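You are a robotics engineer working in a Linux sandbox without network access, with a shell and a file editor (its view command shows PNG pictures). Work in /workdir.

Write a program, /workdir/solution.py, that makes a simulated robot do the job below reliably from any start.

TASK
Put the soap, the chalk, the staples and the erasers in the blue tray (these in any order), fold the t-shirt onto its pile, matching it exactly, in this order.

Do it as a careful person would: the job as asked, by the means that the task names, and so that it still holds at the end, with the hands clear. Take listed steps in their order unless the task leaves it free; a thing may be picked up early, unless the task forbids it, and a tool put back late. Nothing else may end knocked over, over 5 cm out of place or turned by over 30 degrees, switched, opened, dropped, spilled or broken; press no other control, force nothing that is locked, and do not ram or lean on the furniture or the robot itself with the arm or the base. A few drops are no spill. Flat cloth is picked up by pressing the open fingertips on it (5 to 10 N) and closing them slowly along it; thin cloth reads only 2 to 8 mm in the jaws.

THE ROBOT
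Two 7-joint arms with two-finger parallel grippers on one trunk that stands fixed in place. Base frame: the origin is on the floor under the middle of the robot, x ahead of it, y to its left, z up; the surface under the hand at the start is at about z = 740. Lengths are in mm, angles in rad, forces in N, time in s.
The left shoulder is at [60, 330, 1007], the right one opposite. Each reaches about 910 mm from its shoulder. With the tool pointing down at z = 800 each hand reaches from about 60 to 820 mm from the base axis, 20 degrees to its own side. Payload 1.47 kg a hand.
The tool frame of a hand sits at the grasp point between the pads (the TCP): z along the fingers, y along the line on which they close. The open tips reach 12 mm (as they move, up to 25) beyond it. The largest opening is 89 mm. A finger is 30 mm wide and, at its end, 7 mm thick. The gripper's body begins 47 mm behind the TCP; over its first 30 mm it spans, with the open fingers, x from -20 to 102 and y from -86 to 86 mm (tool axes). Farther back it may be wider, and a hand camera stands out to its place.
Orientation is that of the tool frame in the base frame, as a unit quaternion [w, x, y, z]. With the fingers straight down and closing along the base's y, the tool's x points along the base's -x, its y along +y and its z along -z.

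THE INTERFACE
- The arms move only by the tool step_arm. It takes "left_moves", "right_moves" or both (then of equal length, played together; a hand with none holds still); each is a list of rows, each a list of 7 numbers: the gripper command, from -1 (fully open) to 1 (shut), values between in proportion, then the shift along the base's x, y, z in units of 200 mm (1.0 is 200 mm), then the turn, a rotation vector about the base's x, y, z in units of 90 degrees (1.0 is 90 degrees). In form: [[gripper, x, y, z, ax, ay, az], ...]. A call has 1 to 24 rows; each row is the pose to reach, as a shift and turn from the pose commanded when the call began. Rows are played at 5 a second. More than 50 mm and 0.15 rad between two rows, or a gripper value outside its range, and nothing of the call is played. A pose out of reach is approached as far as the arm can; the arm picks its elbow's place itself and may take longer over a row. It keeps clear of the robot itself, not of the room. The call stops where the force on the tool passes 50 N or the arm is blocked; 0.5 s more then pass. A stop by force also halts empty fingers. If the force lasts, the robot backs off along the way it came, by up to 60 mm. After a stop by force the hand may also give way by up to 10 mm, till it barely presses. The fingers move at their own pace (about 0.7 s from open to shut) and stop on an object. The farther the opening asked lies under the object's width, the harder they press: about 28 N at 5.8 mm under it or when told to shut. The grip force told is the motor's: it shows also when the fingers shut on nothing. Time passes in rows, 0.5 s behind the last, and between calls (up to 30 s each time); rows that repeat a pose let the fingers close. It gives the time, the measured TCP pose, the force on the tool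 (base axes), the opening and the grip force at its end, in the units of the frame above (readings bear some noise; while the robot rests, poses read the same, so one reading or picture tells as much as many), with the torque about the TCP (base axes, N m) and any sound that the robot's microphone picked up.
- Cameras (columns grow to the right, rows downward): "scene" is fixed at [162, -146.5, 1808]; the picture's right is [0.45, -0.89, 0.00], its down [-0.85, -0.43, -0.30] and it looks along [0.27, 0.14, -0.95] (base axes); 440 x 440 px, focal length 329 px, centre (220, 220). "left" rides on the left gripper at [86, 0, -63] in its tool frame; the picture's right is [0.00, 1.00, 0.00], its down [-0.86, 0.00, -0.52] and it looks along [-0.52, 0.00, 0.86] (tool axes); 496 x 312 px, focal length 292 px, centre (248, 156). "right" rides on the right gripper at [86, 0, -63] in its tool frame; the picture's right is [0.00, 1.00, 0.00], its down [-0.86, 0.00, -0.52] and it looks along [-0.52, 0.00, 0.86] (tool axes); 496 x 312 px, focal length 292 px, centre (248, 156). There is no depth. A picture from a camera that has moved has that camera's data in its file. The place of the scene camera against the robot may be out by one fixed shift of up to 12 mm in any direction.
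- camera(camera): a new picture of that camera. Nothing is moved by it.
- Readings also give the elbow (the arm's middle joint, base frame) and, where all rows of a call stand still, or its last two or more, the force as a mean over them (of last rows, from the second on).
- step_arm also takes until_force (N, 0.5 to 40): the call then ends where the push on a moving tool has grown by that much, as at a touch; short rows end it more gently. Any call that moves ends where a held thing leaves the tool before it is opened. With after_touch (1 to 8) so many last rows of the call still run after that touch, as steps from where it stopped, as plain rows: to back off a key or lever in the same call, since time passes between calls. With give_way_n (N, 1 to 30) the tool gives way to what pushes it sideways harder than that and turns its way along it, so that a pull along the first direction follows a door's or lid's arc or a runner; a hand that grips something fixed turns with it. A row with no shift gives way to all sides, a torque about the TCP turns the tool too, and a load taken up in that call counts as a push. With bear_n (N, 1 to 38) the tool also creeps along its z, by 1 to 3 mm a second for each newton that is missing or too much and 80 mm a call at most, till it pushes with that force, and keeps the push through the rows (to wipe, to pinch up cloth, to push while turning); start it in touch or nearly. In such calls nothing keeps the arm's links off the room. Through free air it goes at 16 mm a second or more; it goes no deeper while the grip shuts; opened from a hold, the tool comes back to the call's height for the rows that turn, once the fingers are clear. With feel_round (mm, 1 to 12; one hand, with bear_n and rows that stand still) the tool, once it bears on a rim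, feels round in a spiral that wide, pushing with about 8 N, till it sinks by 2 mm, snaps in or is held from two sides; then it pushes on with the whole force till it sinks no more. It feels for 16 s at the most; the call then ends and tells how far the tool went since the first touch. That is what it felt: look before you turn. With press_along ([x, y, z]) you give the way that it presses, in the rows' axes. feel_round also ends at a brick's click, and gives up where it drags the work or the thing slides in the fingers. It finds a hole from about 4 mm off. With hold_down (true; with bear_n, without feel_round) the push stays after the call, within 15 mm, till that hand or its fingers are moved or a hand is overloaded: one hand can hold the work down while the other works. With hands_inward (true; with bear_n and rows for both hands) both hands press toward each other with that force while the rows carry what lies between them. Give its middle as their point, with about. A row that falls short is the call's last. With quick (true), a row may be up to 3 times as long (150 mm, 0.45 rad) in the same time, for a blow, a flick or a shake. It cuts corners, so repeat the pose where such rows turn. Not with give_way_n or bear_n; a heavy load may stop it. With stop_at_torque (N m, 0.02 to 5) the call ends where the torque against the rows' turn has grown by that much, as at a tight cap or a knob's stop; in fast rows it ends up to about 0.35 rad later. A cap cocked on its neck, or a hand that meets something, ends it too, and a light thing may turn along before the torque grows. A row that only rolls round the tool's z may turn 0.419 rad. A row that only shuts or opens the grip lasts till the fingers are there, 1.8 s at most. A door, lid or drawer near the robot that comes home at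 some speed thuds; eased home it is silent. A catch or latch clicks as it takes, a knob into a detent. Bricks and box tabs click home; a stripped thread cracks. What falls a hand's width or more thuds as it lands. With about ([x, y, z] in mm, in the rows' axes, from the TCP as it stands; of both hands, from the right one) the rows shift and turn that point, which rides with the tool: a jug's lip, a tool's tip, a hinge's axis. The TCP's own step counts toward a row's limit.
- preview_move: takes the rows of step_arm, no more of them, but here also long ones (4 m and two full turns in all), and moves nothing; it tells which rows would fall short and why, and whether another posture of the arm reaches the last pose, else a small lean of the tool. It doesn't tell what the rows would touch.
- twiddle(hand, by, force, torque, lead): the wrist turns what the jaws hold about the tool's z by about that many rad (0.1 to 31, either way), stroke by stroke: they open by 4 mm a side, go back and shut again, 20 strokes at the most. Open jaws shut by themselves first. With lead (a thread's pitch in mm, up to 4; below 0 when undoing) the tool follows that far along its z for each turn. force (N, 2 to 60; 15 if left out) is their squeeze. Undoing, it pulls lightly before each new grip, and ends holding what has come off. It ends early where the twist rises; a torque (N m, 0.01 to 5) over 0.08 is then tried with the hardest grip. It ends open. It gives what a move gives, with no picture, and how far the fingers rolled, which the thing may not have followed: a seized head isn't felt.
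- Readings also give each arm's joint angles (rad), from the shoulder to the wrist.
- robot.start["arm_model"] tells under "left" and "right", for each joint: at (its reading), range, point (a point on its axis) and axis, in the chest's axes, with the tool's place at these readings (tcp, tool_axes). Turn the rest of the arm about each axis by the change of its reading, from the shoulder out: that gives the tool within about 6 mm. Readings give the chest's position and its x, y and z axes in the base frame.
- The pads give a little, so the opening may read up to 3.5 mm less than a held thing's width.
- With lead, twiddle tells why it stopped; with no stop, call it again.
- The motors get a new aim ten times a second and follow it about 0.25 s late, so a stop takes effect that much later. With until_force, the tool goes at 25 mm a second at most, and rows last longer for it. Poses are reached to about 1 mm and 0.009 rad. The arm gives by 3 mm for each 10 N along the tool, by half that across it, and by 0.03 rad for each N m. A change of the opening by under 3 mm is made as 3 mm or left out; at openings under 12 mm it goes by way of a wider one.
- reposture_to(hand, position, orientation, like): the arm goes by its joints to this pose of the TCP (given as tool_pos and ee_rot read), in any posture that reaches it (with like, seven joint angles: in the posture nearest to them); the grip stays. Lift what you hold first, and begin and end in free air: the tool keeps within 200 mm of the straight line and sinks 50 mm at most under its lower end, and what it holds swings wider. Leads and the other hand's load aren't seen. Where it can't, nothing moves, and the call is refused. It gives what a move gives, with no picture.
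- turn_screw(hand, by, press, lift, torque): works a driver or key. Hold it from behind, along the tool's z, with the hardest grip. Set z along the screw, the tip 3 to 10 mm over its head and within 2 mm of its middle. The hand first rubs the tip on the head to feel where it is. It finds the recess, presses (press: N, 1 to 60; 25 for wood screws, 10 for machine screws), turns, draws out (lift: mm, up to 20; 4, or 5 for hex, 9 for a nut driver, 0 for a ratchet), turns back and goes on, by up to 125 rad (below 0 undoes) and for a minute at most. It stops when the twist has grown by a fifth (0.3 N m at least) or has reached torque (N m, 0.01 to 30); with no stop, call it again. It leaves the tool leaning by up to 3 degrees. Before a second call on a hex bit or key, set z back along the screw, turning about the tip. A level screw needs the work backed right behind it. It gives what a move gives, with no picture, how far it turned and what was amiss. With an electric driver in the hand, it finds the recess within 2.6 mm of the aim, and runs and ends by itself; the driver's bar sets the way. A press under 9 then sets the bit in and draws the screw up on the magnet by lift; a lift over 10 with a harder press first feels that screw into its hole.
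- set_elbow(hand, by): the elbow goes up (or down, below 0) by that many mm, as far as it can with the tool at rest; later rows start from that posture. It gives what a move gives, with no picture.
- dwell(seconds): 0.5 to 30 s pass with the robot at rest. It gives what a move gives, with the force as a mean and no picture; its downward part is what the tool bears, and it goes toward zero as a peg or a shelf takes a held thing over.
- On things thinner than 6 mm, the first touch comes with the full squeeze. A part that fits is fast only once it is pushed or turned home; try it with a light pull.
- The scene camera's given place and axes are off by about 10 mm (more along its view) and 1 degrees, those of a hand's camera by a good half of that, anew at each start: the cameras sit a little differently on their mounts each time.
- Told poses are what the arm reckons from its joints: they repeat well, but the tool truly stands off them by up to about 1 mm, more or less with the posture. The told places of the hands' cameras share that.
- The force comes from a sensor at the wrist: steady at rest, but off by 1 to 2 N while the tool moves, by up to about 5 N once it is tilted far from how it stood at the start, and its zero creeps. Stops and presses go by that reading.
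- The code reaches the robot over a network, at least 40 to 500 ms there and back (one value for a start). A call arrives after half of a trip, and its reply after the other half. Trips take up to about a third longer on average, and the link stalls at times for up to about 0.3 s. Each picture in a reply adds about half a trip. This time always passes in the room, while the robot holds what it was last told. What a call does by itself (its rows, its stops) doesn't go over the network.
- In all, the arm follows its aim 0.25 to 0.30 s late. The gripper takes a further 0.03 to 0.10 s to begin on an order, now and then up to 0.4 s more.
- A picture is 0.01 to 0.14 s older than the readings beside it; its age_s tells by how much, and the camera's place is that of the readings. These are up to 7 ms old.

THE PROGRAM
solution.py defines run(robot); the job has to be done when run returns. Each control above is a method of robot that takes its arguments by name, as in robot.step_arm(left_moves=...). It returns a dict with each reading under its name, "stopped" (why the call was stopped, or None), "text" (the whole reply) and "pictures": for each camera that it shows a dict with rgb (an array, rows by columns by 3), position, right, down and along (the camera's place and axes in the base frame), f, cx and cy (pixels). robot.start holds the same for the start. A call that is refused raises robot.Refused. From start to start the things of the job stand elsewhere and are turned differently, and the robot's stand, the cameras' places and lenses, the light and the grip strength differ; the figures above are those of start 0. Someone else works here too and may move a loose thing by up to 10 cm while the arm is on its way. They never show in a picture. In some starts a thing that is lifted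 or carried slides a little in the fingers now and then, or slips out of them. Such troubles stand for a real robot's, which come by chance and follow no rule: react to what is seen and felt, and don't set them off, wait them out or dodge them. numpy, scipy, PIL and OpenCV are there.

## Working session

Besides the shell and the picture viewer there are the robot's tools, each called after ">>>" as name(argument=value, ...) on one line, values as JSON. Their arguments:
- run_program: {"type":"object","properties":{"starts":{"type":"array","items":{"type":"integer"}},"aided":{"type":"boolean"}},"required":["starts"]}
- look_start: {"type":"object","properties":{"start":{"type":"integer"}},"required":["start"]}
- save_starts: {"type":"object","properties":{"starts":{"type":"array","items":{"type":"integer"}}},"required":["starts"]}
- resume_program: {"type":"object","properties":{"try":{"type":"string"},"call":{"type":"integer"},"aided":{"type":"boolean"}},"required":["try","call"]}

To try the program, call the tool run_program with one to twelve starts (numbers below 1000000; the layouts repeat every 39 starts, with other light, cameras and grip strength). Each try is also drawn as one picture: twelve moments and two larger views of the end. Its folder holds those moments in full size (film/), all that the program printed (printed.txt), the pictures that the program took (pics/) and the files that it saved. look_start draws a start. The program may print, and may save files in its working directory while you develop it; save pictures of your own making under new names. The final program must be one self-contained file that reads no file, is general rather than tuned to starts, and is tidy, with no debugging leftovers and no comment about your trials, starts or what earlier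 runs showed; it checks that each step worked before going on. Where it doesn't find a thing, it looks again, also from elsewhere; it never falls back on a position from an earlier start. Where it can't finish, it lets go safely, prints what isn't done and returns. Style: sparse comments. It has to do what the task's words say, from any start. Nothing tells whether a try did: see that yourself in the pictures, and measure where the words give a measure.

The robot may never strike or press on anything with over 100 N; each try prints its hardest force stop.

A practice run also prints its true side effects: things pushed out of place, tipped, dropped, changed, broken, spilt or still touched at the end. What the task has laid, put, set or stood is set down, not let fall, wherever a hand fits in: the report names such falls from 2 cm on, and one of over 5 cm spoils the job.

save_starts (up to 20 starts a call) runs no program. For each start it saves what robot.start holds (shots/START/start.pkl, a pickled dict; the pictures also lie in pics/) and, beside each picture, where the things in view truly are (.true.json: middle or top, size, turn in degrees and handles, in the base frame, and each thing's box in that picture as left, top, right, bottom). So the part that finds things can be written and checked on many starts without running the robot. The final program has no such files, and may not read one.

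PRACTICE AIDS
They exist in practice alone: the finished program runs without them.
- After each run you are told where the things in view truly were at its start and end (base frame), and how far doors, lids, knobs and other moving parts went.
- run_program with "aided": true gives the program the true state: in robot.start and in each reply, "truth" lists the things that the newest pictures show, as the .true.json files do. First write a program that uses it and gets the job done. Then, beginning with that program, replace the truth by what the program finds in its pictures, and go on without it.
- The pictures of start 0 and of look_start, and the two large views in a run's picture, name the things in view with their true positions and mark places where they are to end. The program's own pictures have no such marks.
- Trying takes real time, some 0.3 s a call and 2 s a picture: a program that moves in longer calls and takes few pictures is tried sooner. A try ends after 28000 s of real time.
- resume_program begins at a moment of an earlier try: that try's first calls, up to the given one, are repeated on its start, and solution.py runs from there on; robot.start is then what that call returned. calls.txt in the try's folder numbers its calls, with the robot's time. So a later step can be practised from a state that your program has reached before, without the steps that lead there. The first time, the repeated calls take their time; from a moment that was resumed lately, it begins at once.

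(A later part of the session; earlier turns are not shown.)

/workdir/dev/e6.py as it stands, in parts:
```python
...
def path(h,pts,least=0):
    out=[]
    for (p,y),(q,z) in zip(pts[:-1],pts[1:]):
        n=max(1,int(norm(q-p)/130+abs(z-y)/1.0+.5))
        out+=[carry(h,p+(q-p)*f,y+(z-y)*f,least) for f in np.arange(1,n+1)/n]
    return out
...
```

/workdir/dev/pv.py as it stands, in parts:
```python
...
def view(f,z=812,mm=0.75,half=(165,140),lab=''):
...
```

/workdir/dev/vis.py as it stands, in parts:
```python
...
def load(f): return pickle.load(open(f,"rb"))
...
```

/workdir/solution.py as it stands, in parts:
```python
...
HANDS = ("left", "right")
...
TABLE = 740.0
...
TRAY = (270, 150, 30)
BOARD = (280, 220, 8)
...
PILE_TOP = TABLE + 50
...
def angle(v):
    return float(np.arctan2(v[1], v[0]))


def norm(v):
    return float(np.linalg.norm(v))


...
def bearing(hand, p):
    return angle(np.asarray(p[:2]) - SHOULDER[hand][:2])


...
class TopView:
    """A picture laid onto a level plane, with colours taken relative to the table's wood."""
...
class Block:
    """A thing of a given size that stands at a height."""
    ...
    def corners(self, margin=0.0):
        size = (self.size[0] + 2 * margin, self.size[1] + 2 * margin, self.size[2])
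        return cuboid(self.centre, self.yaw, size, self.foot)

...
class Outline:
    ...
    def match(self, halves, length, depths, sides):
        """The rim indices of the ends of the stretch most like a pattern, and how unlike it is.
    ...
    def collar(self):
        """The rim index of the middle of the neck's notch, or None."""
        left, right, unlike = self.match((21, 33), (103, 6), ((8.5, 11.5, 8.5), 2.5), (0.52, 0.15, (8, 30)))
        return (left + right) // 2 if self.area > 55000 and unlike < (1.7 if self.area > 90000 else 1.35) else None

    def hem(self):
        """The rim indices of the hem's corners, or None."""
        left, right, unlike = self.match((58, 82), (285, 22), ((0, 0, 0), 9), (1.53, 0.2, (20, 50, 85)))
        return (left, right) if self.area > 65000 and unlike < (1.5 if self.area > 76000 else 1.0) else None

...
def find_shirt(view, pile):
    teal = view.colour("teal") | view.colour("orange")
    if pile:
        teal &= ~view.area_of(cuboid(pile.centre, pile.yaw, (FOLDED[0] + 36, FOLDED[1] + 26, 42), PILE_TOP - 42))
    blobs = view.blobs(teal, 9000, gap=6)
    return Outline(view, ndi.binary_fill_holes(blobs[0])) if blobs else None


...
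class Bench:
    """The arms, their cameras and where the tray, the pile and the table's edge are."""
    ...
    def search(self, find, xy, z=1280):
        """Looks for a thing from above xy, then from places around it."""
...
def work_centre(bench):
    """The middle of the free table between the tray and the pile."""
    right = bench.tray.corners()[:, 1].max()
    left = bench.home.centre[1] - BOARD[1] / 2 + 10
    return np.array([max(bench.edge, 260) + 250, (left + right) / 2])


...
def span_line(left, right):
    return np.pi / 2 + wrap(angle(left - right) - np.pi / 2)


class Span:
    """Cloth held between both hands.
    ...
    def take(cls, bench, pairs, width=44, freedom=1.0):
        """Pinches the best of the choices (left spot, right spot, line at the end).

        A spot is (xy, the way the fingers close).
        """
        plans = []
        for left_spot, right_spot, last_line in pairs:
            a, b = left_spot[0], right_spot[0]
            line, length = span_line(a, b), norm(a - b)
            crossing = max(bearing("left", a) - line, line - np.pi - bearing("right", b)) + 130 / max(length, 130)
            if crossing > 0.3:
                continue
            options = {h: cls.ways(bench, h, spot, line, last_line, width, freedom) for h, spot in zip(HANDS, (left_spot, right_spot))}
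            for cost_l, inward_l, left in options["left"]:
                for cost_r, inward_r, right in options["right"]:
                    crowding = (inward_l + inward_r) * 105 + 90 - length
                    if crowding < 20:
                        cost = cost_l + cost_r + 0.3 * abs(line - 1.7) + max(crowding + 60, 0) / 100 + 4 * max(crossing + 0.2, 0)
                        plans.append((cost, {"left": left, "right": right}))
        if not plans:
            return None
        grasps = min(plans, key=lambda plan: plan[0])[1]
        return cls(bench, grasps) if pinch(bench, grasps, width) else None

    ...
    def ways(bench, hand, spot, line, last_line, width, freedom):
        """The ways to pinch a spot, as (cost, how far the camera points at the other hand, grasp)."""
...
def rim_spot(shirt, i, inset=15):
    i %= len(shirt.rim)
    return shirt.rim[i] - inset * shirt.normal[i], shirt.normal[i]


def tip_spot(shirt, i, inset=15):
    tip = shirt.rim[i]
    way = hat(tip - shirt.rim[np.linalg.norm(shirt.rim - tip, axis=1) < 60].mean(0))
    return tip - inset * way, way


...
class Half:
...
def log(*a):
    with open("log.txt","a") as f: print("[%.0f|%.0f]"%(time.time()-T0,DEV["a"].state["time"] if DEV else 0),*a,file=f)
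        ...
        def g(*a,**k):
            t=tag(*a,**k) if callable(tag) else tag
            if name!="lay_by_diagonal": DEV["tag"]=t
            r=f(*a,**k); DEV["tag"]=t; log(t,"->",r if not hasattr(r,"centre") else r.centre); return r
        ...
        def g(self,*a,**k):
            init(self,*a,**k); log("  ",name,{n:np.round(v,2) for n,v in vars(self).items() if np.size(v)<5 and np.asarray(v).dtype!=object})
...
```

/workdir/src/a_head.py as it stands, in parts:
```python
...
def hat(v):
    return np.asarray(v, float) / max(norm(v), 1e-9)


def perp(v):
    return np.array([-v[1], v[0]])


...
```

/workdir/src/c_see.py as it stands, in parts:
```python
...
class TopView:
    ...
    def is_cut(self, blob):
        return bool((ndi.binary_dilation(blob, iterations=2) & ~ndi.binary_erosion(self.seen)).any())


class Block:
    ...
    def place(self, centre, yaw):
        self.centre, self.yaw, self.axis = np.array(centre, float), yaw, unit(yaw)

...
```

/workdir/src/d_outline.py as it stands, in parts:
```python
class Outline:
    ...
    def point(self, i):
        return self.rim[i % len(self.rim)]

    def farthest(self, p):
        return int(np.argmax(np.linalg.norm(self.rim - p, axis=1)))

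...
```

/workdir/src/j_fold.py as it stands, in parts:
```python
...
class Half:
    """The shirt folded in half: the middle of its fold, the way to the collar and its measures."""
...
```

View /workdir/v/p.png

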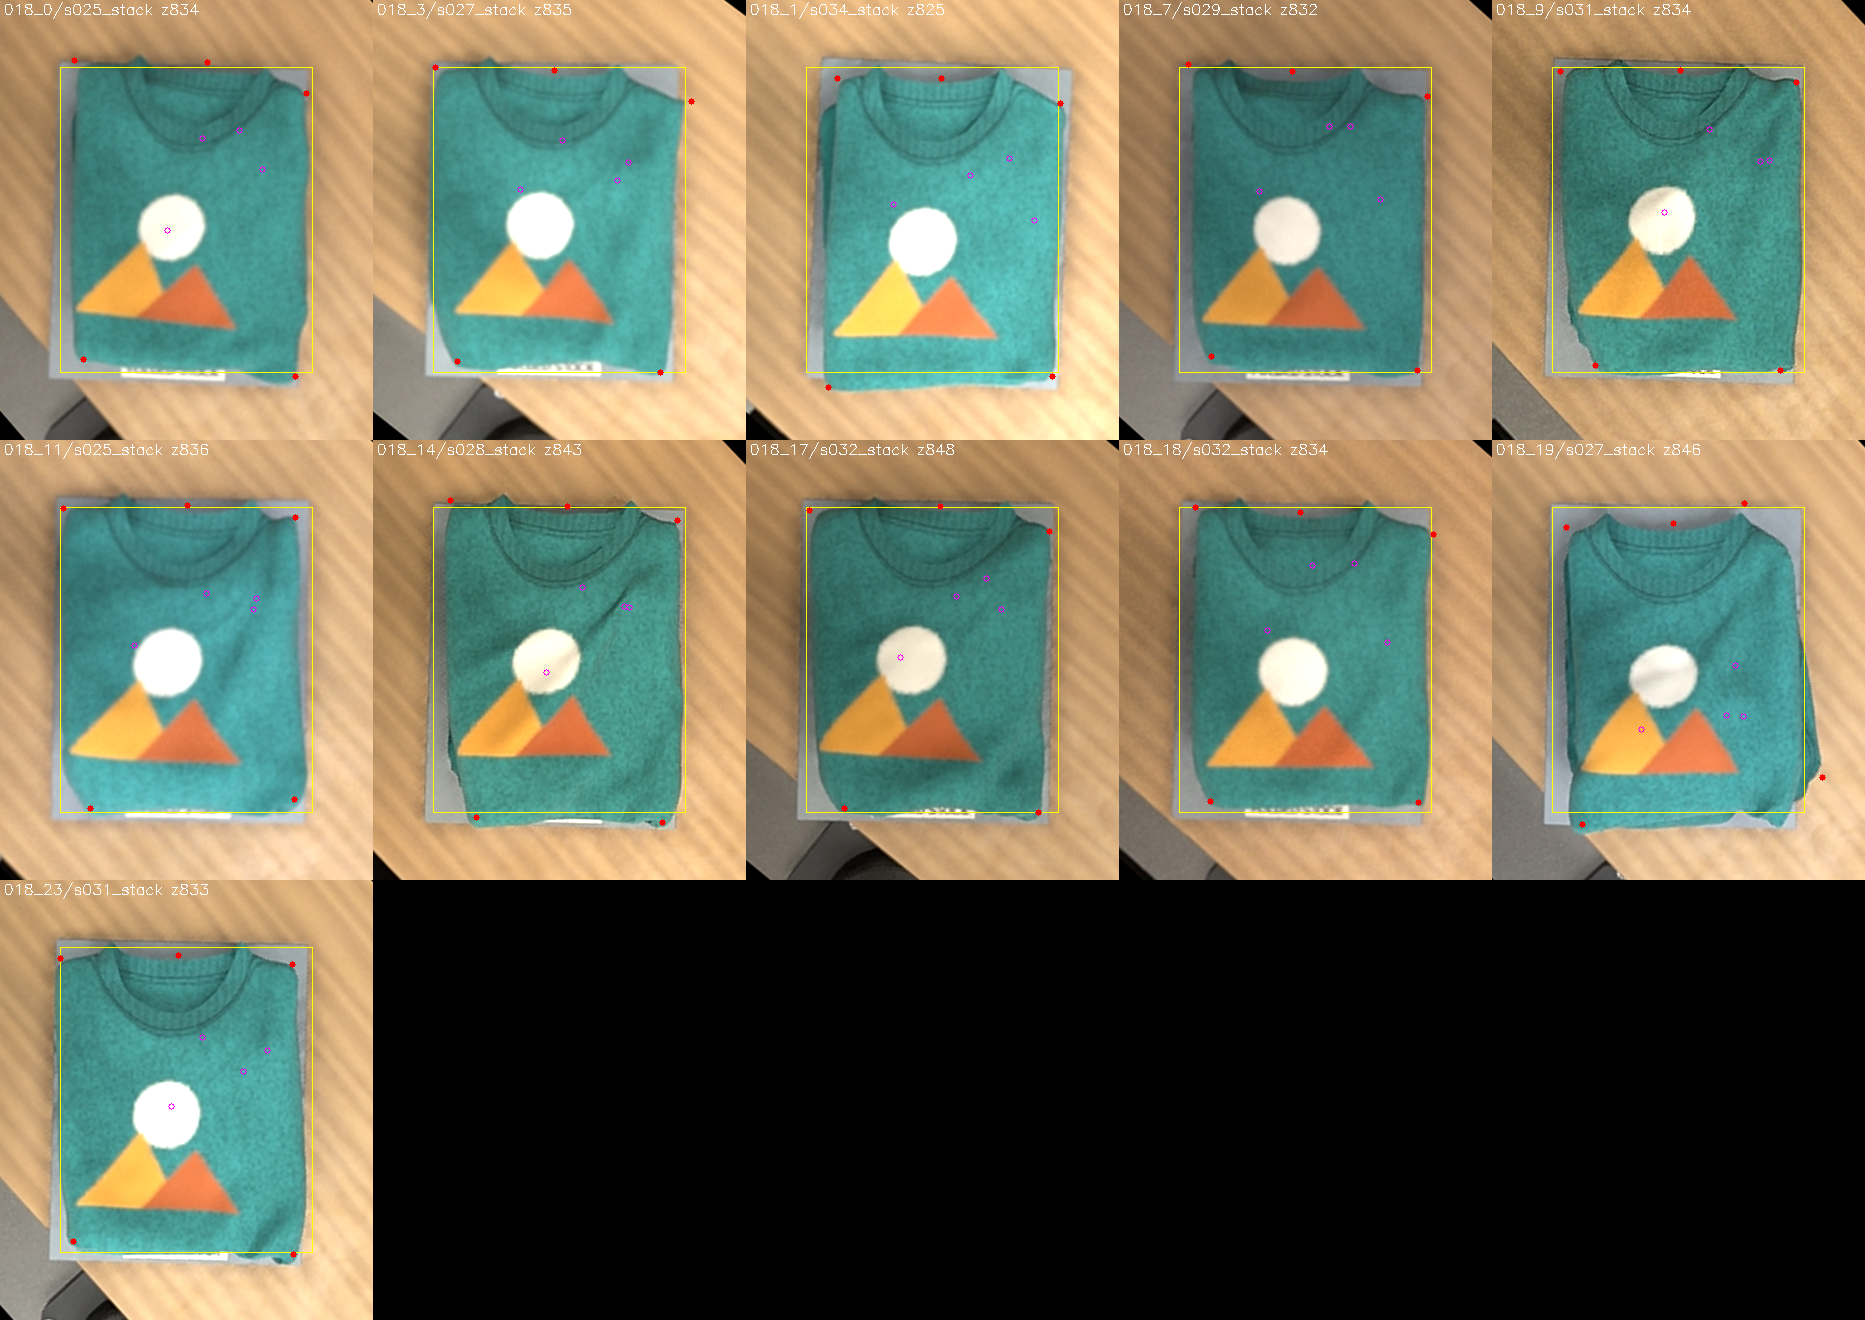

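```bash
cd /workdir; python3 - <<'E'
import glob,pickle,cv2,numpy as np
ims=[]
for s in (0,3,1,7,9,11,14,17,18,19,23):
    f=sorted(glob.glob(f'runs/018_start{s}/*_stack.pkl'))[1]
    im=pickle.load(open(f,'rb'))['pic']['rgb'][40:280,90:410,::-1]
    im=cv2.resize(cv2.convertScaleAbs(im,alpha=1.4),None,fx=1.5,fy=1.5,interpolation=cv2.INTER_CUBIC)
    cv2.putText(im,str(s),(3,16),0,.6,(255,255,255),1); ims.append(im)
ims.append(ims[0]*0)
cv2.imwrite('v/o.png',np.vstack([np.hstack(ims[i:i+4]) for i in (0,4,8)]))
E
```

```text
(no output)
```

View /workdir/v/o.png

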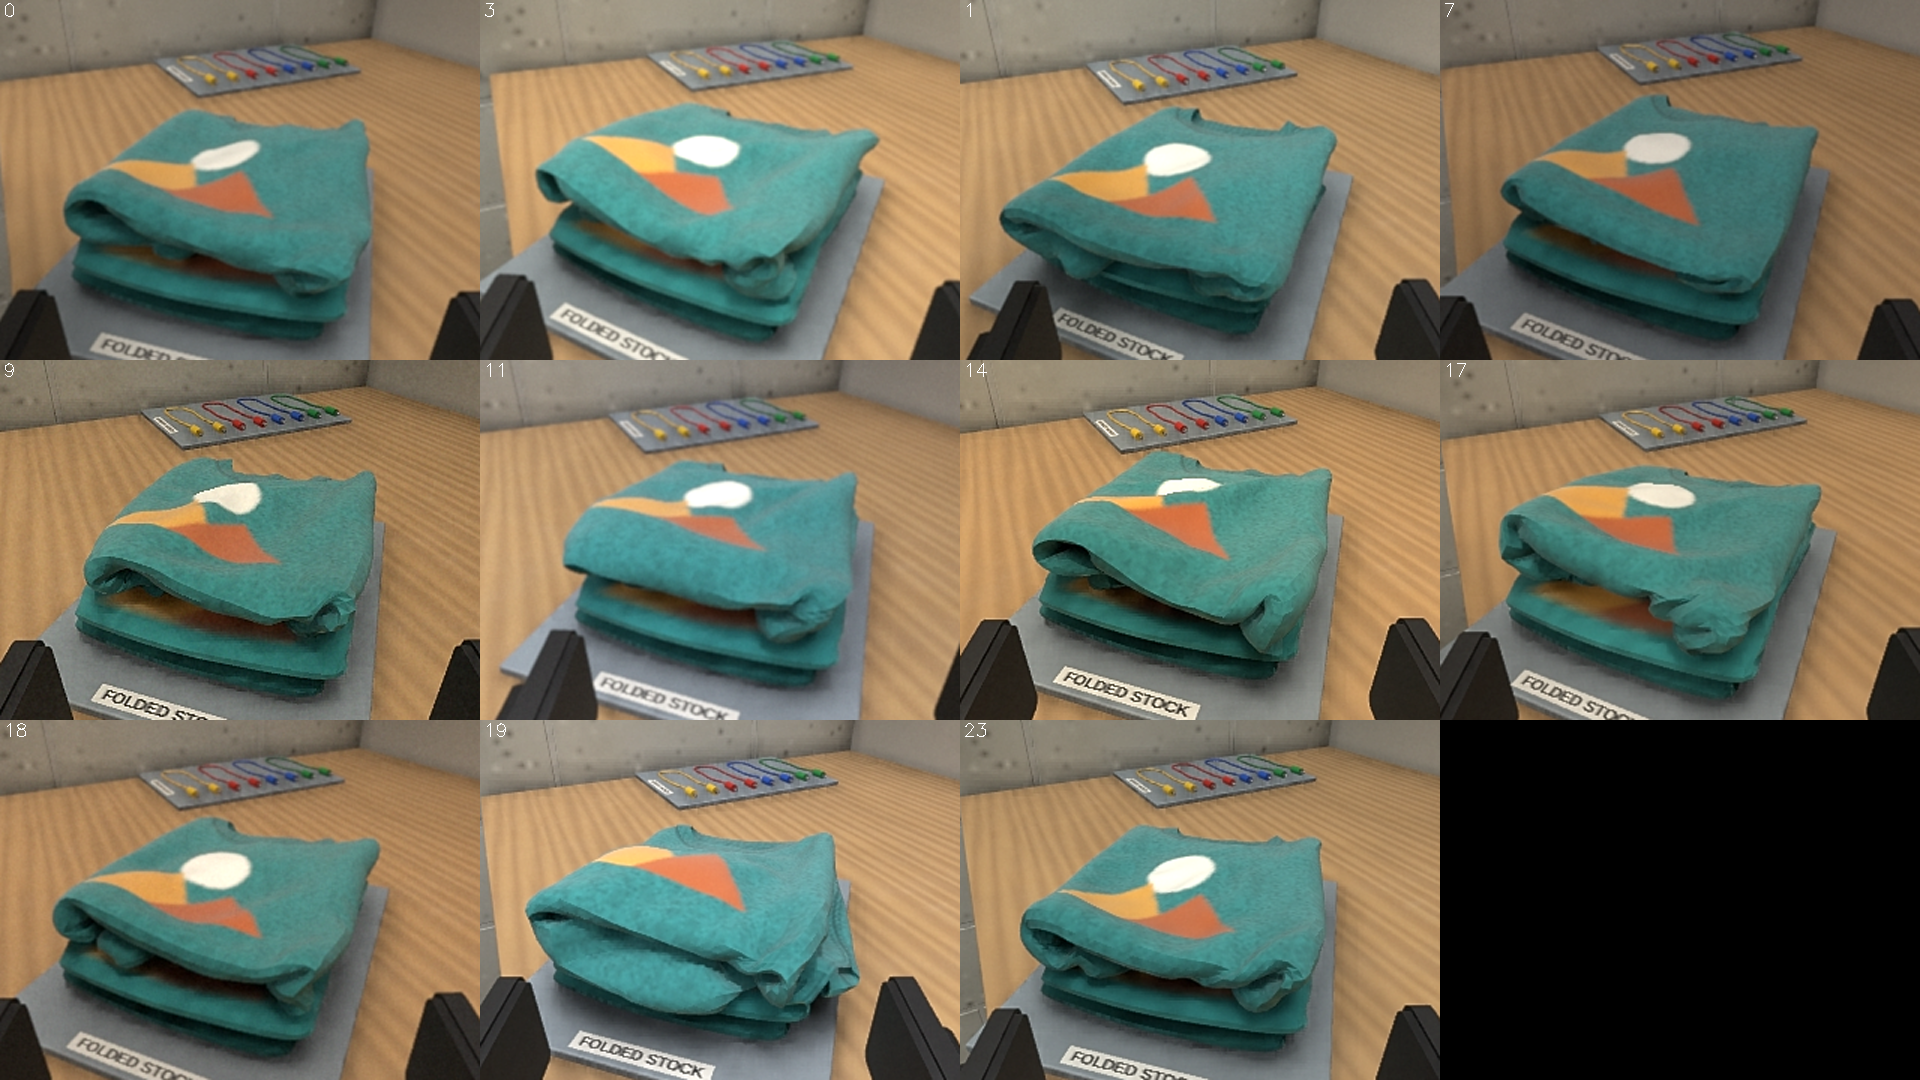

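```bash
cd /workdir; cat dev/vis.py; ls runs/018_start37/*.pkl | tail -20; python3 dev/vis.py v/a.png 2.2 5 $(ls runs/018_start37/*_home.pkl | tail -1) $(ls runs/018_start37/*_long.pkl runs/018_start37/*_diag.pkl | sort)
```

```text
import numpy as np, cv2, pickle
def project(p,P):
    d=np.asarray(P,float)-p["position"]; z=d@p["along"]
    return np.stack([p["cx"]+p["f"]*(d@p["right"])/z,p["cy"]+p["f"]*(d@p["down"])/z],-1)
def ortho(p,c,half=300,z=745,mm=1.0):
    n=int(2*half/mm); i=(np.arange(n)+.5)*mm-half
    X,Y=np.meshgrid(c[0]-i,c[1]-i,indexing="ij")
    uv=project(p,np.stack([X,Y,np.full_like(X,z)],-1)).astype(np.float32)-0.5
    return cv2.remap(p["rgb"],uv[...,0],uv[...,1],cv2.INTER_CUBIC)
def load(f): return pickle.load(open(f,"rb"))
def tshirt(d):
    for x in d["truth"] or []:
        if x["name"]=="teal t-shirt": return x
if __name__=="__main__":
    import sys
    out,mm,cols=sys.argv[1],float(sys.argv[2]),int(sys.argv[3]); ims=[]
    for f in sys.argv[4:]:
        d=load(f); p=d["pic"]; c=p["position"]+p["along"]*(745-p["position"][2])/p["along"][2]
        im=ortho(p,c,mm=mm)[:,:,::-1].copy(); S=tshirt(d)
        if S:
            for k,q in enumerate(S["own_corners"]+[S["neck"]]):
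                u=(int((c[1]-q[1]+300)/mm),int((c[0]-q[0]+300)/mm)); cv2.circle(im,u,3,(0,0,255),-1); cv2.putText(im,"0123N"[k],(u[0]+4,u[1]),0,.5,(0,255,255),1)
        cv2.putText(im,f.split("start")[-1][:-4]+" %d,%d"%(c[0],c[1]),(3,14),0,.45,(255,255,255),1); ims.append(im)
    ims+=[np.zeros_like(ims[0])]*(-len(ims)%cols)
    cv2.imwrite(out,np.vstack([np.hstack(ims[i:i+cols]) for i in range(0,len(ims),cols)]))
runs/018_start37/s015_left_soap.pkl
runs/018_start37/s016_left_soap.pkl
runs/018_start37/s017_right_soap.pkl
runs/018_start37/s018_right_soap.pkl
runs/018_start37/s019_left_soap.pkl
runs/018_start37/s020_left_home.pkl
runs/018_start37/s021_left_home.pkl
runs/018_start37/s022_left_long.pkl
runs/018_start37/s023_left_long.pkl
runs/018_start37/s024_left_long.pkl
runs/018_start37/s025_left_long.pkl
runs/018_start37/s026_left_long.pkl
runs/018_start37/s027_left_long.pkl
runs/018_start37/s028_left_long.pkl
runs/018_start37/s029_left_diag.pkl
runs/018_start37/s030_left_long.pkl
runs/018_start37/s031_left_long.pkl
runs/018_start37/s032_left_long.pkl
runs/018_start37/s033_left_long.pkl
runs/018_start37/s034_left_long.pkl
```

View /workdir/v/a.png

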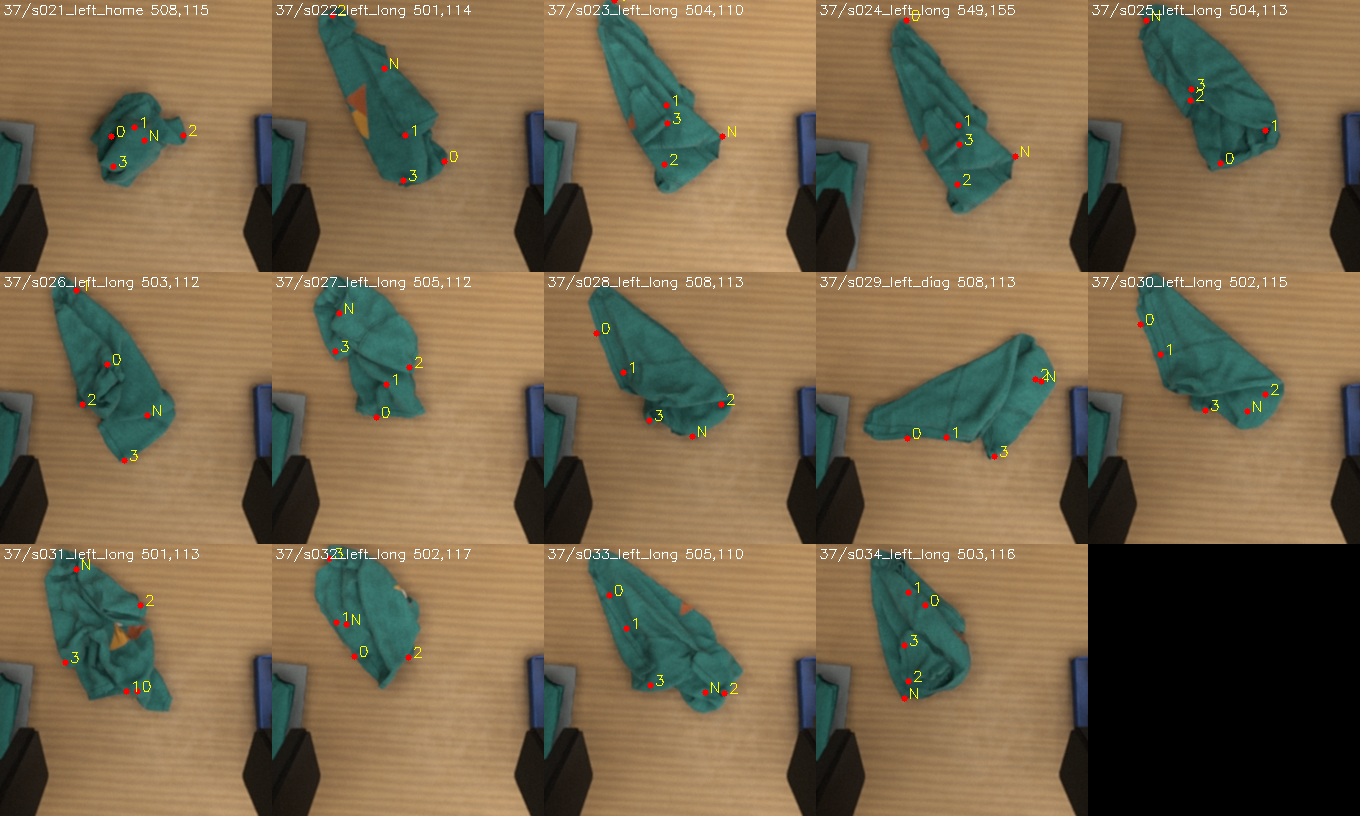

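```bash
cd /workdir; python3 dev/vis.py v/a.png 2.4 7 $(ls runs/018_start23/*.pkl | grep -E "long|diag|shoulders|hem" | sort) $(ls runs/018_start1/*.pkl | grep -E "long|diag|shoulders|hem" | sort) $(ls runs/018_start0/*.pkl | grep -E "long|diag|shoulders|hem|shove" | sort | tail -9)
```

```text
(no output)
```

View /workdir/v/a.png

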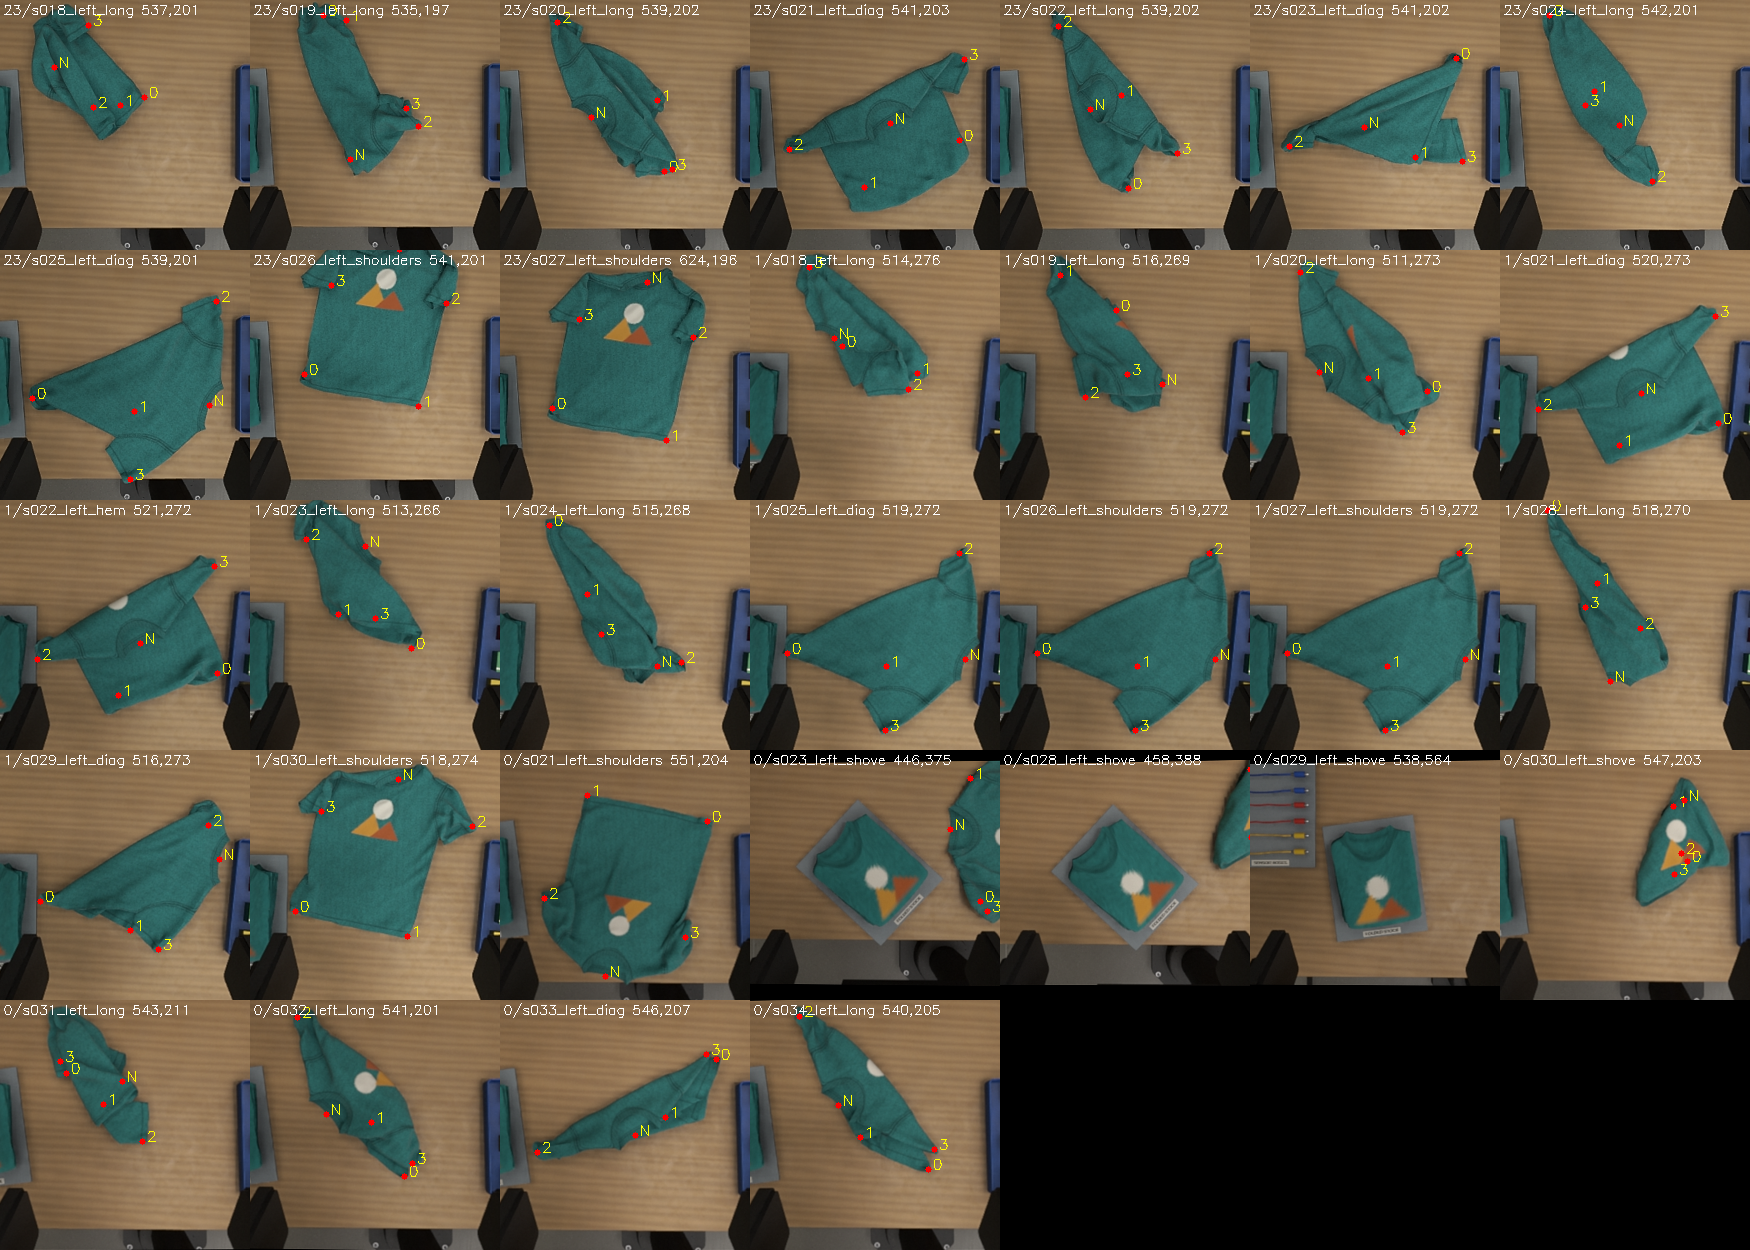

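```bash
cd /workdir; cat dev/mock.py dev/t5.py; head -3 runs/018_start1/log.txt; cat > dev/t13.py <<'E'
import sys,pickle,re,glob; sys.path.insert(0,'/workdir')
import numpy as np, solution as S
from solution import *
def bench_of(run):
    L=open(run+'/log.txt').read()
    m=re.search(r'edge ([\d.]+) pile \[(.*?)\] (\S+) tray \[(.*?)\] (\S+)',L)
    b=Bench.__new__(Bench); b.edge=float(m[1]); f=lambda s:np.array(s.split(),float)
    b.tray=Block(f(m[4]),float(m[5]),TRAY,TABLE)
    m=re.search(r'home \[(.*?)\] (\S+) pile \[(.*?)\] (\S+)',L)
    b.home=Block(f(m[1]),float(m[2]),BOARD,TABLE); b.board=copy(b.home); b.pile=Block(f(m[3]),float(m[4]),(233,189,15),PILE_TOP-22)
    b.arms=None
    return b
def shirt_of(f,b):
    d=pickle.load(open(f,'rb')); return find_shirt(TopView(d['pic'],work_centre(b),420),b.pile)
if __name__=='__main__':
  for f in sys.argv[1:]:
    b=bench_of(f.rsplit('/',1)[0]); s=shirt_of(f,b); c,h=s.collar(),s.hem()
    print(f,c,h,'edge',b.edge,'tray y',b.tray.corners()[:,1].max(), s.match((58, 82), (285, 22), ((0, 0, 0), 9), (1.53, 0.2, (20, 50, 85))))
    spots=[rim_spot(s,c+k*58,17) for k in (1,-1)] if c is not None else [tip_spot(s,i%len(s.rim),18) for i in h] if h else None
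    if not spots: continue
    for l,r in (spots,spots[::-1]):
        a,bb=l[0],r[0]; line,length=span_line(a,bb),norm(a-bb)
        print('  ',a.round(),bb.round(),'line',round(line,2),'crossing',max(bearing("left", a) - line, line - np.pi - bearing("right", bb)) + 130 / max(length, 130))
        for hd,sp in zip(HANDS,(l,r)): print('     ',hd,round(angle(sp[1]),2),[(round(c,2),round(i,2),round(g[1],2),round(g[2],2)) for c,i,g in Span.ways(b,hd,sp,line,1.4,44,1.0)])
E
python3 dev/t13.py runs/018_start1/s021*.pkl runs/018_start1/s025*.pkl runs/018_start23/s021*.pkl runs/018_start1/s029*.pkl
```

```text
import pickle,glob,os,sys,numpy as np
from scipy.spatial.transform import Rotation as Rot
class Mock:
    class Refused(Exception): pass
    def __init__(s,start):
        s.start=s.st=pickle.load(open(f'/workdir/shots/{start}/start.pkl','rb')); s.q=[]; s.hold=3; s.worst=0
    def camera(s,camera):
        f=s.q.pop(0) if len(s.q)>1 else s.q[0]
        d=pickle.load(open(glob.glob('/workdir/runs/'+f)[0],'rb')); return {"pictures":{camera:d.get('raw',d['pic'])}}
    def reposture_to(s,hand,position,orientation,like=None):
        s.st=dict(s.st,stopped=None); s.st[hand+'_tool_pos']=position; s.st[hand+'_ee_rot']=orientation; s.st[hand+'_joint angles']=like; return s.st
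    def dwell(s,seconds): return s.st
    def step_arm(s,**k):
        st=dict(s.st,stopped=None,text='')
        for h in('left','right'):
            r=k.get(h+'_moves')
            if r is None: continue
            r=np.array(r); assert len(r)<=24; P=np.vstack([[0,0,0],r[:,1:4]*200]); R=Rot.from_rotvec(np.vstack([[0,0,0],r[:,4:]*np.pi/2]))
            assert np.linalg.norm(np.diff(P,axis=0),axis=1).max()<=50 and (R[1:]*R[:-1].inv()).magnitude().max()<=.15
            R0=Rot.from_quat(np.roll(st[h+'_ee_rot'],-1))
            for p,q in zip(P,R):
                z=(q*R0).apply([0,0,1.]); w=np.array(st[h+'_tool_pos'])+p-247*z-[60,330 if h=='left' else -330,1007]; a=w@z; d=np.hypot(a,np.linalg.norm(w-a*z)-76)
                if d>645 or np.hypot(*w[:2])<130: print('REACH',h,(np.array(st[h+'_tool_pos'])+p).round(),round(d),round(np.hypot(*w[:2]))); break
            st[h+'_tool_pos']=list(np.array(st[h+'_tool_pos'])+P[-1]); st[h+'_ee_rot']=list(np.roll((R[-1]*R0).as_quat(),1)); st[h+'_opening']=max((1-r[-1,0])*44.5,s.hold); st['time']+=.5+.2*len(r)
        s.st=st; return st
import sys,os; sys.path.insert(0,'/workdir/dev'); from mock import *
os.makedirs('/tmp/m',exist_ok=True); os.chdir('/tmp/m'); open('log.txt','w')
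exec(open('/workdir/solution.py').read())
r=Mock(0); b=Bench(r); instrument(b); p='017_start0/s0%02d*'
r.q=[p%i for i in range(1,6)]; b.survey(); print(b.edge,b.pile.centre,b.tray.centre)
r.q=[p%16]; b.find_home(); print(b.home.centre,b.home.yaw)
r.hold=6; r.q=[p%i for i in (17,18,19)]+['017_start1/s031*']+[p%20,p%21]
try:
    body=spread(b); c=fold_in_half(b,body); print(c)
    r.q=[p%24]; s=look_at_shirt(b,c); r.q=[p%25]
    fetch_board(b,s) ; print(b.board.centre,b.board.yaw)
    fold_onto_pile(b,s,Half(s))
    r.q=[p%27]; clear_away(b); r.q=[p%29]
    print(return_board(b)); print(b.board.centre,b.board.yaw)
finally:
    print(open('log.txt').read())
[0|0] {'bite': 56, 'force': 10, 'inset': 30, 'line': (97, 103), 'pitch': 0.6, 'travel': 260}
[35|25] mount [ -9.65  -4.12 -12.02   0.01   0.01   0.01] edge 190.1044302962371 pile [427.91 592.35] 1.092355433607306e-07 tray [460.   -50.07] -0.0951125703130753
[83|52] erasers -> [552.92 -58.76]
runs/018_start1/s021_left_diag.pkl None (np.int64(147), np.int64(-5)) edge 190.1044302962371 tray y 37.41186177789021 (np.int64(147), np.int64(-5), np.float64(0.6407262269706944))
   [415.  53.] [327. 311.] line -1.24 crossing 1.057425434458136
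      left -2.04 []
      right 2.73 []
   [327. 311.] [415.  53.] line 1.9 crossing -1.4914625983858176
      left 2.73 [(np.float64(0.17), 0, np.float64(1.16), np.float64(0.0)), (np.float64(0.47), 0, np.float64(0.76), np.float64(0.0)), (np.float64(0.73), 0, np.float64(1.56), np.float64(-0.0)), (np.float64(0.93), np.float64(0.74), np.float64(-1.98), np.float64(-0.0)), (np.float64(1.06), np.float64(0.94), np.float64(-1.58), np.float64(0.0))]
      right -2.04 []
runs/018_start1/s025_left_diag.pkl 136 None edge 190.1044302962371 tray y 37.41186177789021 (np.int64(163), np.int64(5), np.float64(2.132248452524057))
   [536.  44.] [361. 134.] line -0.48 crossing 0.594295601476959
      left -1.57 []
      right -2.42 [(np.float64(0.43), np.float64(0.93), np.float64(-0.85), np.float64(-0.0)), (np.float64(1.06), np.float64(0.71), np.float64(-1.25), np.float64(-0.0)), (np.float64(0.65), np.float64(1.0), np.float64(-0.45), np.float64(0.0))]
   [361. 134.] [536.  44.] line 2.67 crossing -0.48141137154903924
      left -2.42 [(np.float64(1.21), 0, np.float64(1.89), np.float64(-0.0)), (np.float64(0.68), np.float64(0.93), np.float64(-0.85), np.float64(0.0)), (np.float64(1.36), np.float64(0.71), np.float64(-1.25), np.float64(0.0)), (np.float64(0.85), np.float64(1.0), np.float64(-0.45), np.float64(0.0))]
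      right -1.57 []
runs/018_start23/s021_left_diag.pkl None None edge 288.1454324948482 tray y -61.202250914069 (np.int64(133), np.int64(-17), np.float64(1.5566800218163326))
runs/018_start1/s029_left_diag.pkl 137 None edge 190.1044302962371 tray y 37.41186177789021 (np.int64(164), np.int64(4), np.float64(1.8894017839153927))
   [654.  56.] [460. 104.] line -0.24 crossing 0.463827986296585
      left -1.27 [(np.float64(1.1), np.float64(0.59), np.float64(-2.44), np.float64(-0.0)), (np.float64(0.56), 0, np.float64(0.3), np.float64(0.0)), (np.float64(0.75), 0, np.float64(-0.1), np.float64(0.0)), (np.float64(1.22), 0, np.float64(0.7), np.float64(0.0))]
      right -2.13 [(np.float64(0.23), np.float64(0.95), np.float64(-0.56), np.float64(0.0)), (np.float64(0.8), np.float64(0.76), np.float64(-0.96), np.float64(-0.0)), (np.float64(0.5), np.float64(1.0), np.float64(-0.16), np.float64(0.0))]
   [460. 104.] [654.  56.] line 2.9 crossing -0.16818559078653395
      left -2.13 [(np.float64(1.37), 0, np.float64(2.18), np.float64(-0.0)), (np.float64(0.64), np.float64(0.95), np.float64(-0.56), np.float64(0.0)), (np.float64(1.31), np.float64(0.76), np.float64(-0.96), np.float64(0.0)), (np.float64(0.82), np.float64(1.0), np.float64(-0.16), np.float64(0.0))]
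      right -1.27 [(np.float64(0.63), 0, np.float64(0.3), np.float64(0.04)), (np.float64(1.29), 0, np.float64(-0.1), np.float64(0.04)), (np.float64(0.82), 0, np.float64(0.7), np.float64(0.04))]
```

```bash
cd /workdir; cat > dev/t14.py <<'E'
import sys; sys.path.insert(0,'/workdir/dev'); from t13 import *
for run in sorted(glob.glob('runs/01[78]_start*')):
    try: b=bench_of(run)
    except Exception as e: print(run,e); continue
    fs=sorted(glob.glob(run+'/*.pkl')); out=[]
    for k,f in enumerate(fs):
        tag=f.split('_')[-1][:-4]
        if tag not in('long','diag'): continue
        s=shirt_of(f,b)
        if not s or s.view.is_cut(s.cloth) and k+1<len(fs) and fs[k+1].endswith(tag+'.pkl'): continue
        if tag=='diag': out.append('D:%s%s%d |'%('C' if s.collar() is not None else '','H' if s.hem() else '',s.area/1000)); continue
        end=work_centre(b)+[250,170]
        held=int(np.argmax(s.rim@hat(end-s.centre))); low=s.farthest(s.rim[held])
        T=[x for x in pickle.load(open(f,'rb'))['truth'] or [] if x['name']=='teal t-shirt']
        nm=lambda p:(lambda d:'0123N'[d.argmin()]+('' if d.min()<35 else '~' if d.min()<70 else '?'))(np.linalg.norm(np.array(T[0]['own_corners']+[T[0]['neck']])[:,:2]-p,axis=1)) if T else '-'
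        out.append('%s>%s(%d)'%(nm(s.rim[held]),nm(s.rim[low]),norm(s.rim[low]-s.rim[held])))
    print(run[5:],' '.join(out))
E
python3 dev/t14.py
```

```text
017_start0 3>2(394) 2>0(497) D:C99 |
017_start1 3>1(411) 1>N~(435) N>0(440) D:58 | N>1?(437) 0?>N(438) N>0?(465) D:68 | 0?>2(390) 2>0~(426) 0~>2(440) D:CH84 | 2>3(466) D:99 | 3>2(479) D:H91 | 3~>1(390)
017_start11 2>0~(458) D:C75 | 0>N?(488) D:H77 | N~>0(429) 1>N~(447) N?>1(443) D:59 |
017_start14 3>2(422) 2>0(505) D:C93 |
017_start17 3>2(393) 2>0(501) D:C110 |
017_start18 3>1(400) 1>N~(428) N>0~(447) D:52 | N>1~(444) 1~>N~(439) N~>1(414) D:53 | 0>N(423) N>1(419) 1>3?(471) D:C93 |
017_start19 3~>2(401) 2>0(500) D:C100 |
017_start23 3?>1(398) 1>3(461) D:C92 |
017_start3 3?>1(396) 1>3(459) D:C93 | 1>3(459) D:C100 |
017_start37 2>0(437) 0>2?(430) 2?>0(460) D:69 | 0>N~(447) N?>0(467) D:60 | 1>N(386) N~>0(354) 0>2(470) D:C90 | 2>0(468) D:92 |
017_start7 3>1(407) 1>3(471) D:C98 |
017_start9 3?>1(409) 1>3(474) D:C93 | 0>2(471) D:57 | 2>0(511) D:C92 |
018_start0 3~>2(390) 2~>0(489) D:C92 | 3?>2(386) 2>0(470) D:43 | 2>0(497)
018_start1 3>1(407) 1~>N~(430) 2>3(476) D:H87 | 2?>0(431) 0>2(482) D:C101 | 0>2?(467) D:C75 |
018_start11 2>0(486) D:C108 |
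018_start14 3~>2(415) 2>0(511) D:C93 |
018_start17 3>2(391) 2>0(499) D:C101 |
018_start18 3>1(436) 1>3(487) D:C78 |
018_start19 3~>2(396) 2>0(499) D:C97 |
018_start23 3?>2?(328) 0~>N~(419) 2>3(476) D:90 | 2>0(461) D:58 | 0>2(489) D:C102 |
018_start3 3?>1(393) 1>3(466) D:C97 | N?>0(414) 0>2(479) D:C93 |
018_start37 2>0(432) 0>2~(445) N>1~(415) 1~>3(426) N?>0?(358) 0?>2(398) D:60 | 0?>N~(409) N~>0?(422) 3>2?(329) 0?>2~(437) 1?>2?(338)
018_start7 3~>1(419) 1>3(483) D:C84 |
018_start9 3?>2~(327) 1?>N(413) 2>3(453) D:H88 |
```

```bash
cd /workdir; cat > dev/t15.py <<'E'
import sys; sys.path.insert(0,'/workdir/dev'); from t13 import *
import pv,io,contextlib
for run in sorted(glob.glob('runs/01[78]_start*')):
    st=sorted(glob.glob(run+'/*_stack.pkl')+glob.glob(run+'/*_end.pkl'))
    if not st: continue
    b=bench_of(run); f=[h for h in sorted(glob.glob(run+'/*_half.pkl')) if h<st[0]][-1]
    d=pickle.load(open(f,'rb')); b.pile.place(*d['pile'])
    T=[x for x in d['truth'] if x['name']=='teal t-shirt'][0]
    s=find_shirt(TopView(d['pic'],T['neck'][:2],420),b.pile); h=Half(s)
    loc=lambda p:((np.array(p[:2])-h.fold)@np.array([h.up,perp(h.up)]).T).round()
    l,r,u=s.match((21, 33), (103, 6), ((8.5, 11.5, 8.5), 2.5), (0.52, 0.15, (8, 30)))
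    hills=s.hills; feet=[hills[np.argmax(hills @ (k * perp(h.up) - 0.7 * h.up))] for k in (1, -1)]
    o=io.StringIO()
    with contextlib.redirect_stdout(o): pv.view(st[0])
    print(run[5:],f[-18:],'neck',loc(T['neck']),'seen',loc(s.point((l+r)//2)),round(u,2),'feet',loc(feet[0]),loc(feet[1]),'hem',loc(T['own_corners'][0]),loc(T['own_corners'][1]),np.round(h.sides),round(h.length),'|',o.getvalue().split(']')[-1].strip())
E
python3 dev/t15.py; python3 dev/vis.py v/a.png 1.6 4 $(for s in 0 3 1 7 9 11 14 17 18 19 23; do ls runs/018_start$s/*_half.pkl | head -1; done)
```

```text
017_start0 s026_left_half.pkl neck [210.  -6.] seen [208.  -6.] 0.53 feet [34. 55.] [ 33. -45.] hem [170. 135.] [ 165. -125.] [162. 160.] 217 | (102, -4, 791)  z830 0.3
017_start14 s027_left_half.pkl neck [216.  -4.] seen [212.  -5.] 0.5 feet [36. 53.] [ 35. -45.] hem [140. 126.] [ 168. -128.] [157. 165.] 220 | (102, 5, 791)  z838 0.27
017_start17 s030_left_half.pkl neck [218.  -1.] seen [216.  -2.] 0.49 feet [36. 51.] [ 39. -49.] hem [172. 149.] [ 144. -143.] [157. 161.] 225 | (103, -17, 791)  z845 0.29
017_start18 s037_left_half.pkl neck [227.  -4.] seen [223.  -1.] 0.39 feet [39. 50.] [ 33. -48.] hem [155. 115.] [ 177. -159.] [162. 160.] 231 | (107, 4, 793)  z840 0.27
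017_start23 s026_left_half.pkl neck [208.  -6.] seen [208.  -5.] 0.87 feet [37. 54.] [ 35. -46.] hem [143. 118.] [ 137. -118.] [160. 166.] 219 | (100, 7, 793)  z838 0.25
017_start3 s035_left_half.pkl neck [205. -27.] seen [201. -26.] 0.71 feet [37. 54.] [ 36. -43.] hem [162. 107.] [ 167. -132.] [149. 165.] 212 | (99, -23, 795)  z837 0.29
017_start7 s027_left_half.pkl neck [211.   0.] seen [205.   3.] 0.71 feet [34. 56.] [ 30. -44.] hem [156. 130.] [ 179. -140.] [161. 159.] 216 | (100, -3, 791)  z832 0.28
017_start9 s032_left_half.pkl neck [218.  -8.] seen [216.  -7.] 0.31 feet [39. 54.] [ 40. -44.] hem [151. 144.] [ 146. -111.] [158. 164.] 225 | (107, -4, 791)  z840 0.25
018_start0 s024_left_half.pkl neck [231. -14.] seen [227. -12.] 1.07 feet [34. 54.] [ 36. -40.] hem [153. 155.] [ 188. -138.] [158. 165.] 231 | (118, -15, 789)  z834 0.29
018_start1 s033_left_half.pkl neck [223.  -7.] seen [219.  -6.] 1.02 feet [29. 53.] [ 35. -47.] hem [152. 152.] [ 166. -132.] [160. 162.] 225 | (106, -6, 791)  z825 0.29
018_start11 s024_left_half.pkl neck [221.  -8.] seen [219.  -8.] 0.44 feet [33. 55.] [ 35. -43.] hem [166. 161.] [ 160. -119.] [165. 161.] 227 | (116, -1, 791)  z836 0.29
018_start14 s027_left_half.pkl neck [227. -13.] seen [225. -12.] 0.48 feet [39. 53.] [ 39. -45.] hem [148. 148.] [ 168. -132.] [163. 159.] 232 | (115, -6, 791)  z843 0.29
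018_start17 s031_left_half.pkl neck [224. -13.] seen [222. -11.] 0.39 feet [40. 56.] [ 36. -42.] hem [128. 150.] [ 183. -128.] [164. 162.] 228 | (115, -6, 790)  z848 0.28
018_start18 s031_left_half.pkl neck [221.  -1.] seen [217.   0.] 0.41 feet [32. 50.] [ 33. -50.] hem [173. 145.] [ 168. -135.] [164. 164.] 226 | (111, 4, 791)  z834 0.28
018_start19 s026_left_half.pkl neck [207.  -7.] seen [203.  -2.] 0.57 feet [26. 51.] [ 27. -49.] hem [175. 144.] [ 102. -114.] [157. 147.] 212 | (103, 4, 791)  z846 0.29
018_start23 s030_left_half.pkl neck [217.  -7.] seen [215.  -5.] 0.41 feet [29. 55.] [ 33. -47.] hem [154. 158.] [ 151. -126.] [155. 163.] 222 | (109, 6, 791)  z833 0.29
018_start3 s026_left_half.pkl neck [222.  -4.] seen [218.  -5.] 0.37 feet [39. 46.] [ 35. -48.] hem [140. 128.] [ 156. -136.] [156. 164.] 227 | (112, 4, 791)  z835 0.29
018_start7 s028_left_half.pkl neck [218.   6.] seen [214.   4.] 0.57 feet [36. 50.] [ 34. -48.] hem [159. 138.] [ 173. -141.] [164. 158.] 222 | (111, 10, 790)  z832 0.28
018_start9 s030_left_half.pkl neck [217.  -9.] seen [215. -12.] 0.49 feet [38. 53.] [ 38. -49.] hem [147. 141.] [ 159. -117.] [160. 166.] 224 | (112, -1, 795)  z834 0.28
```

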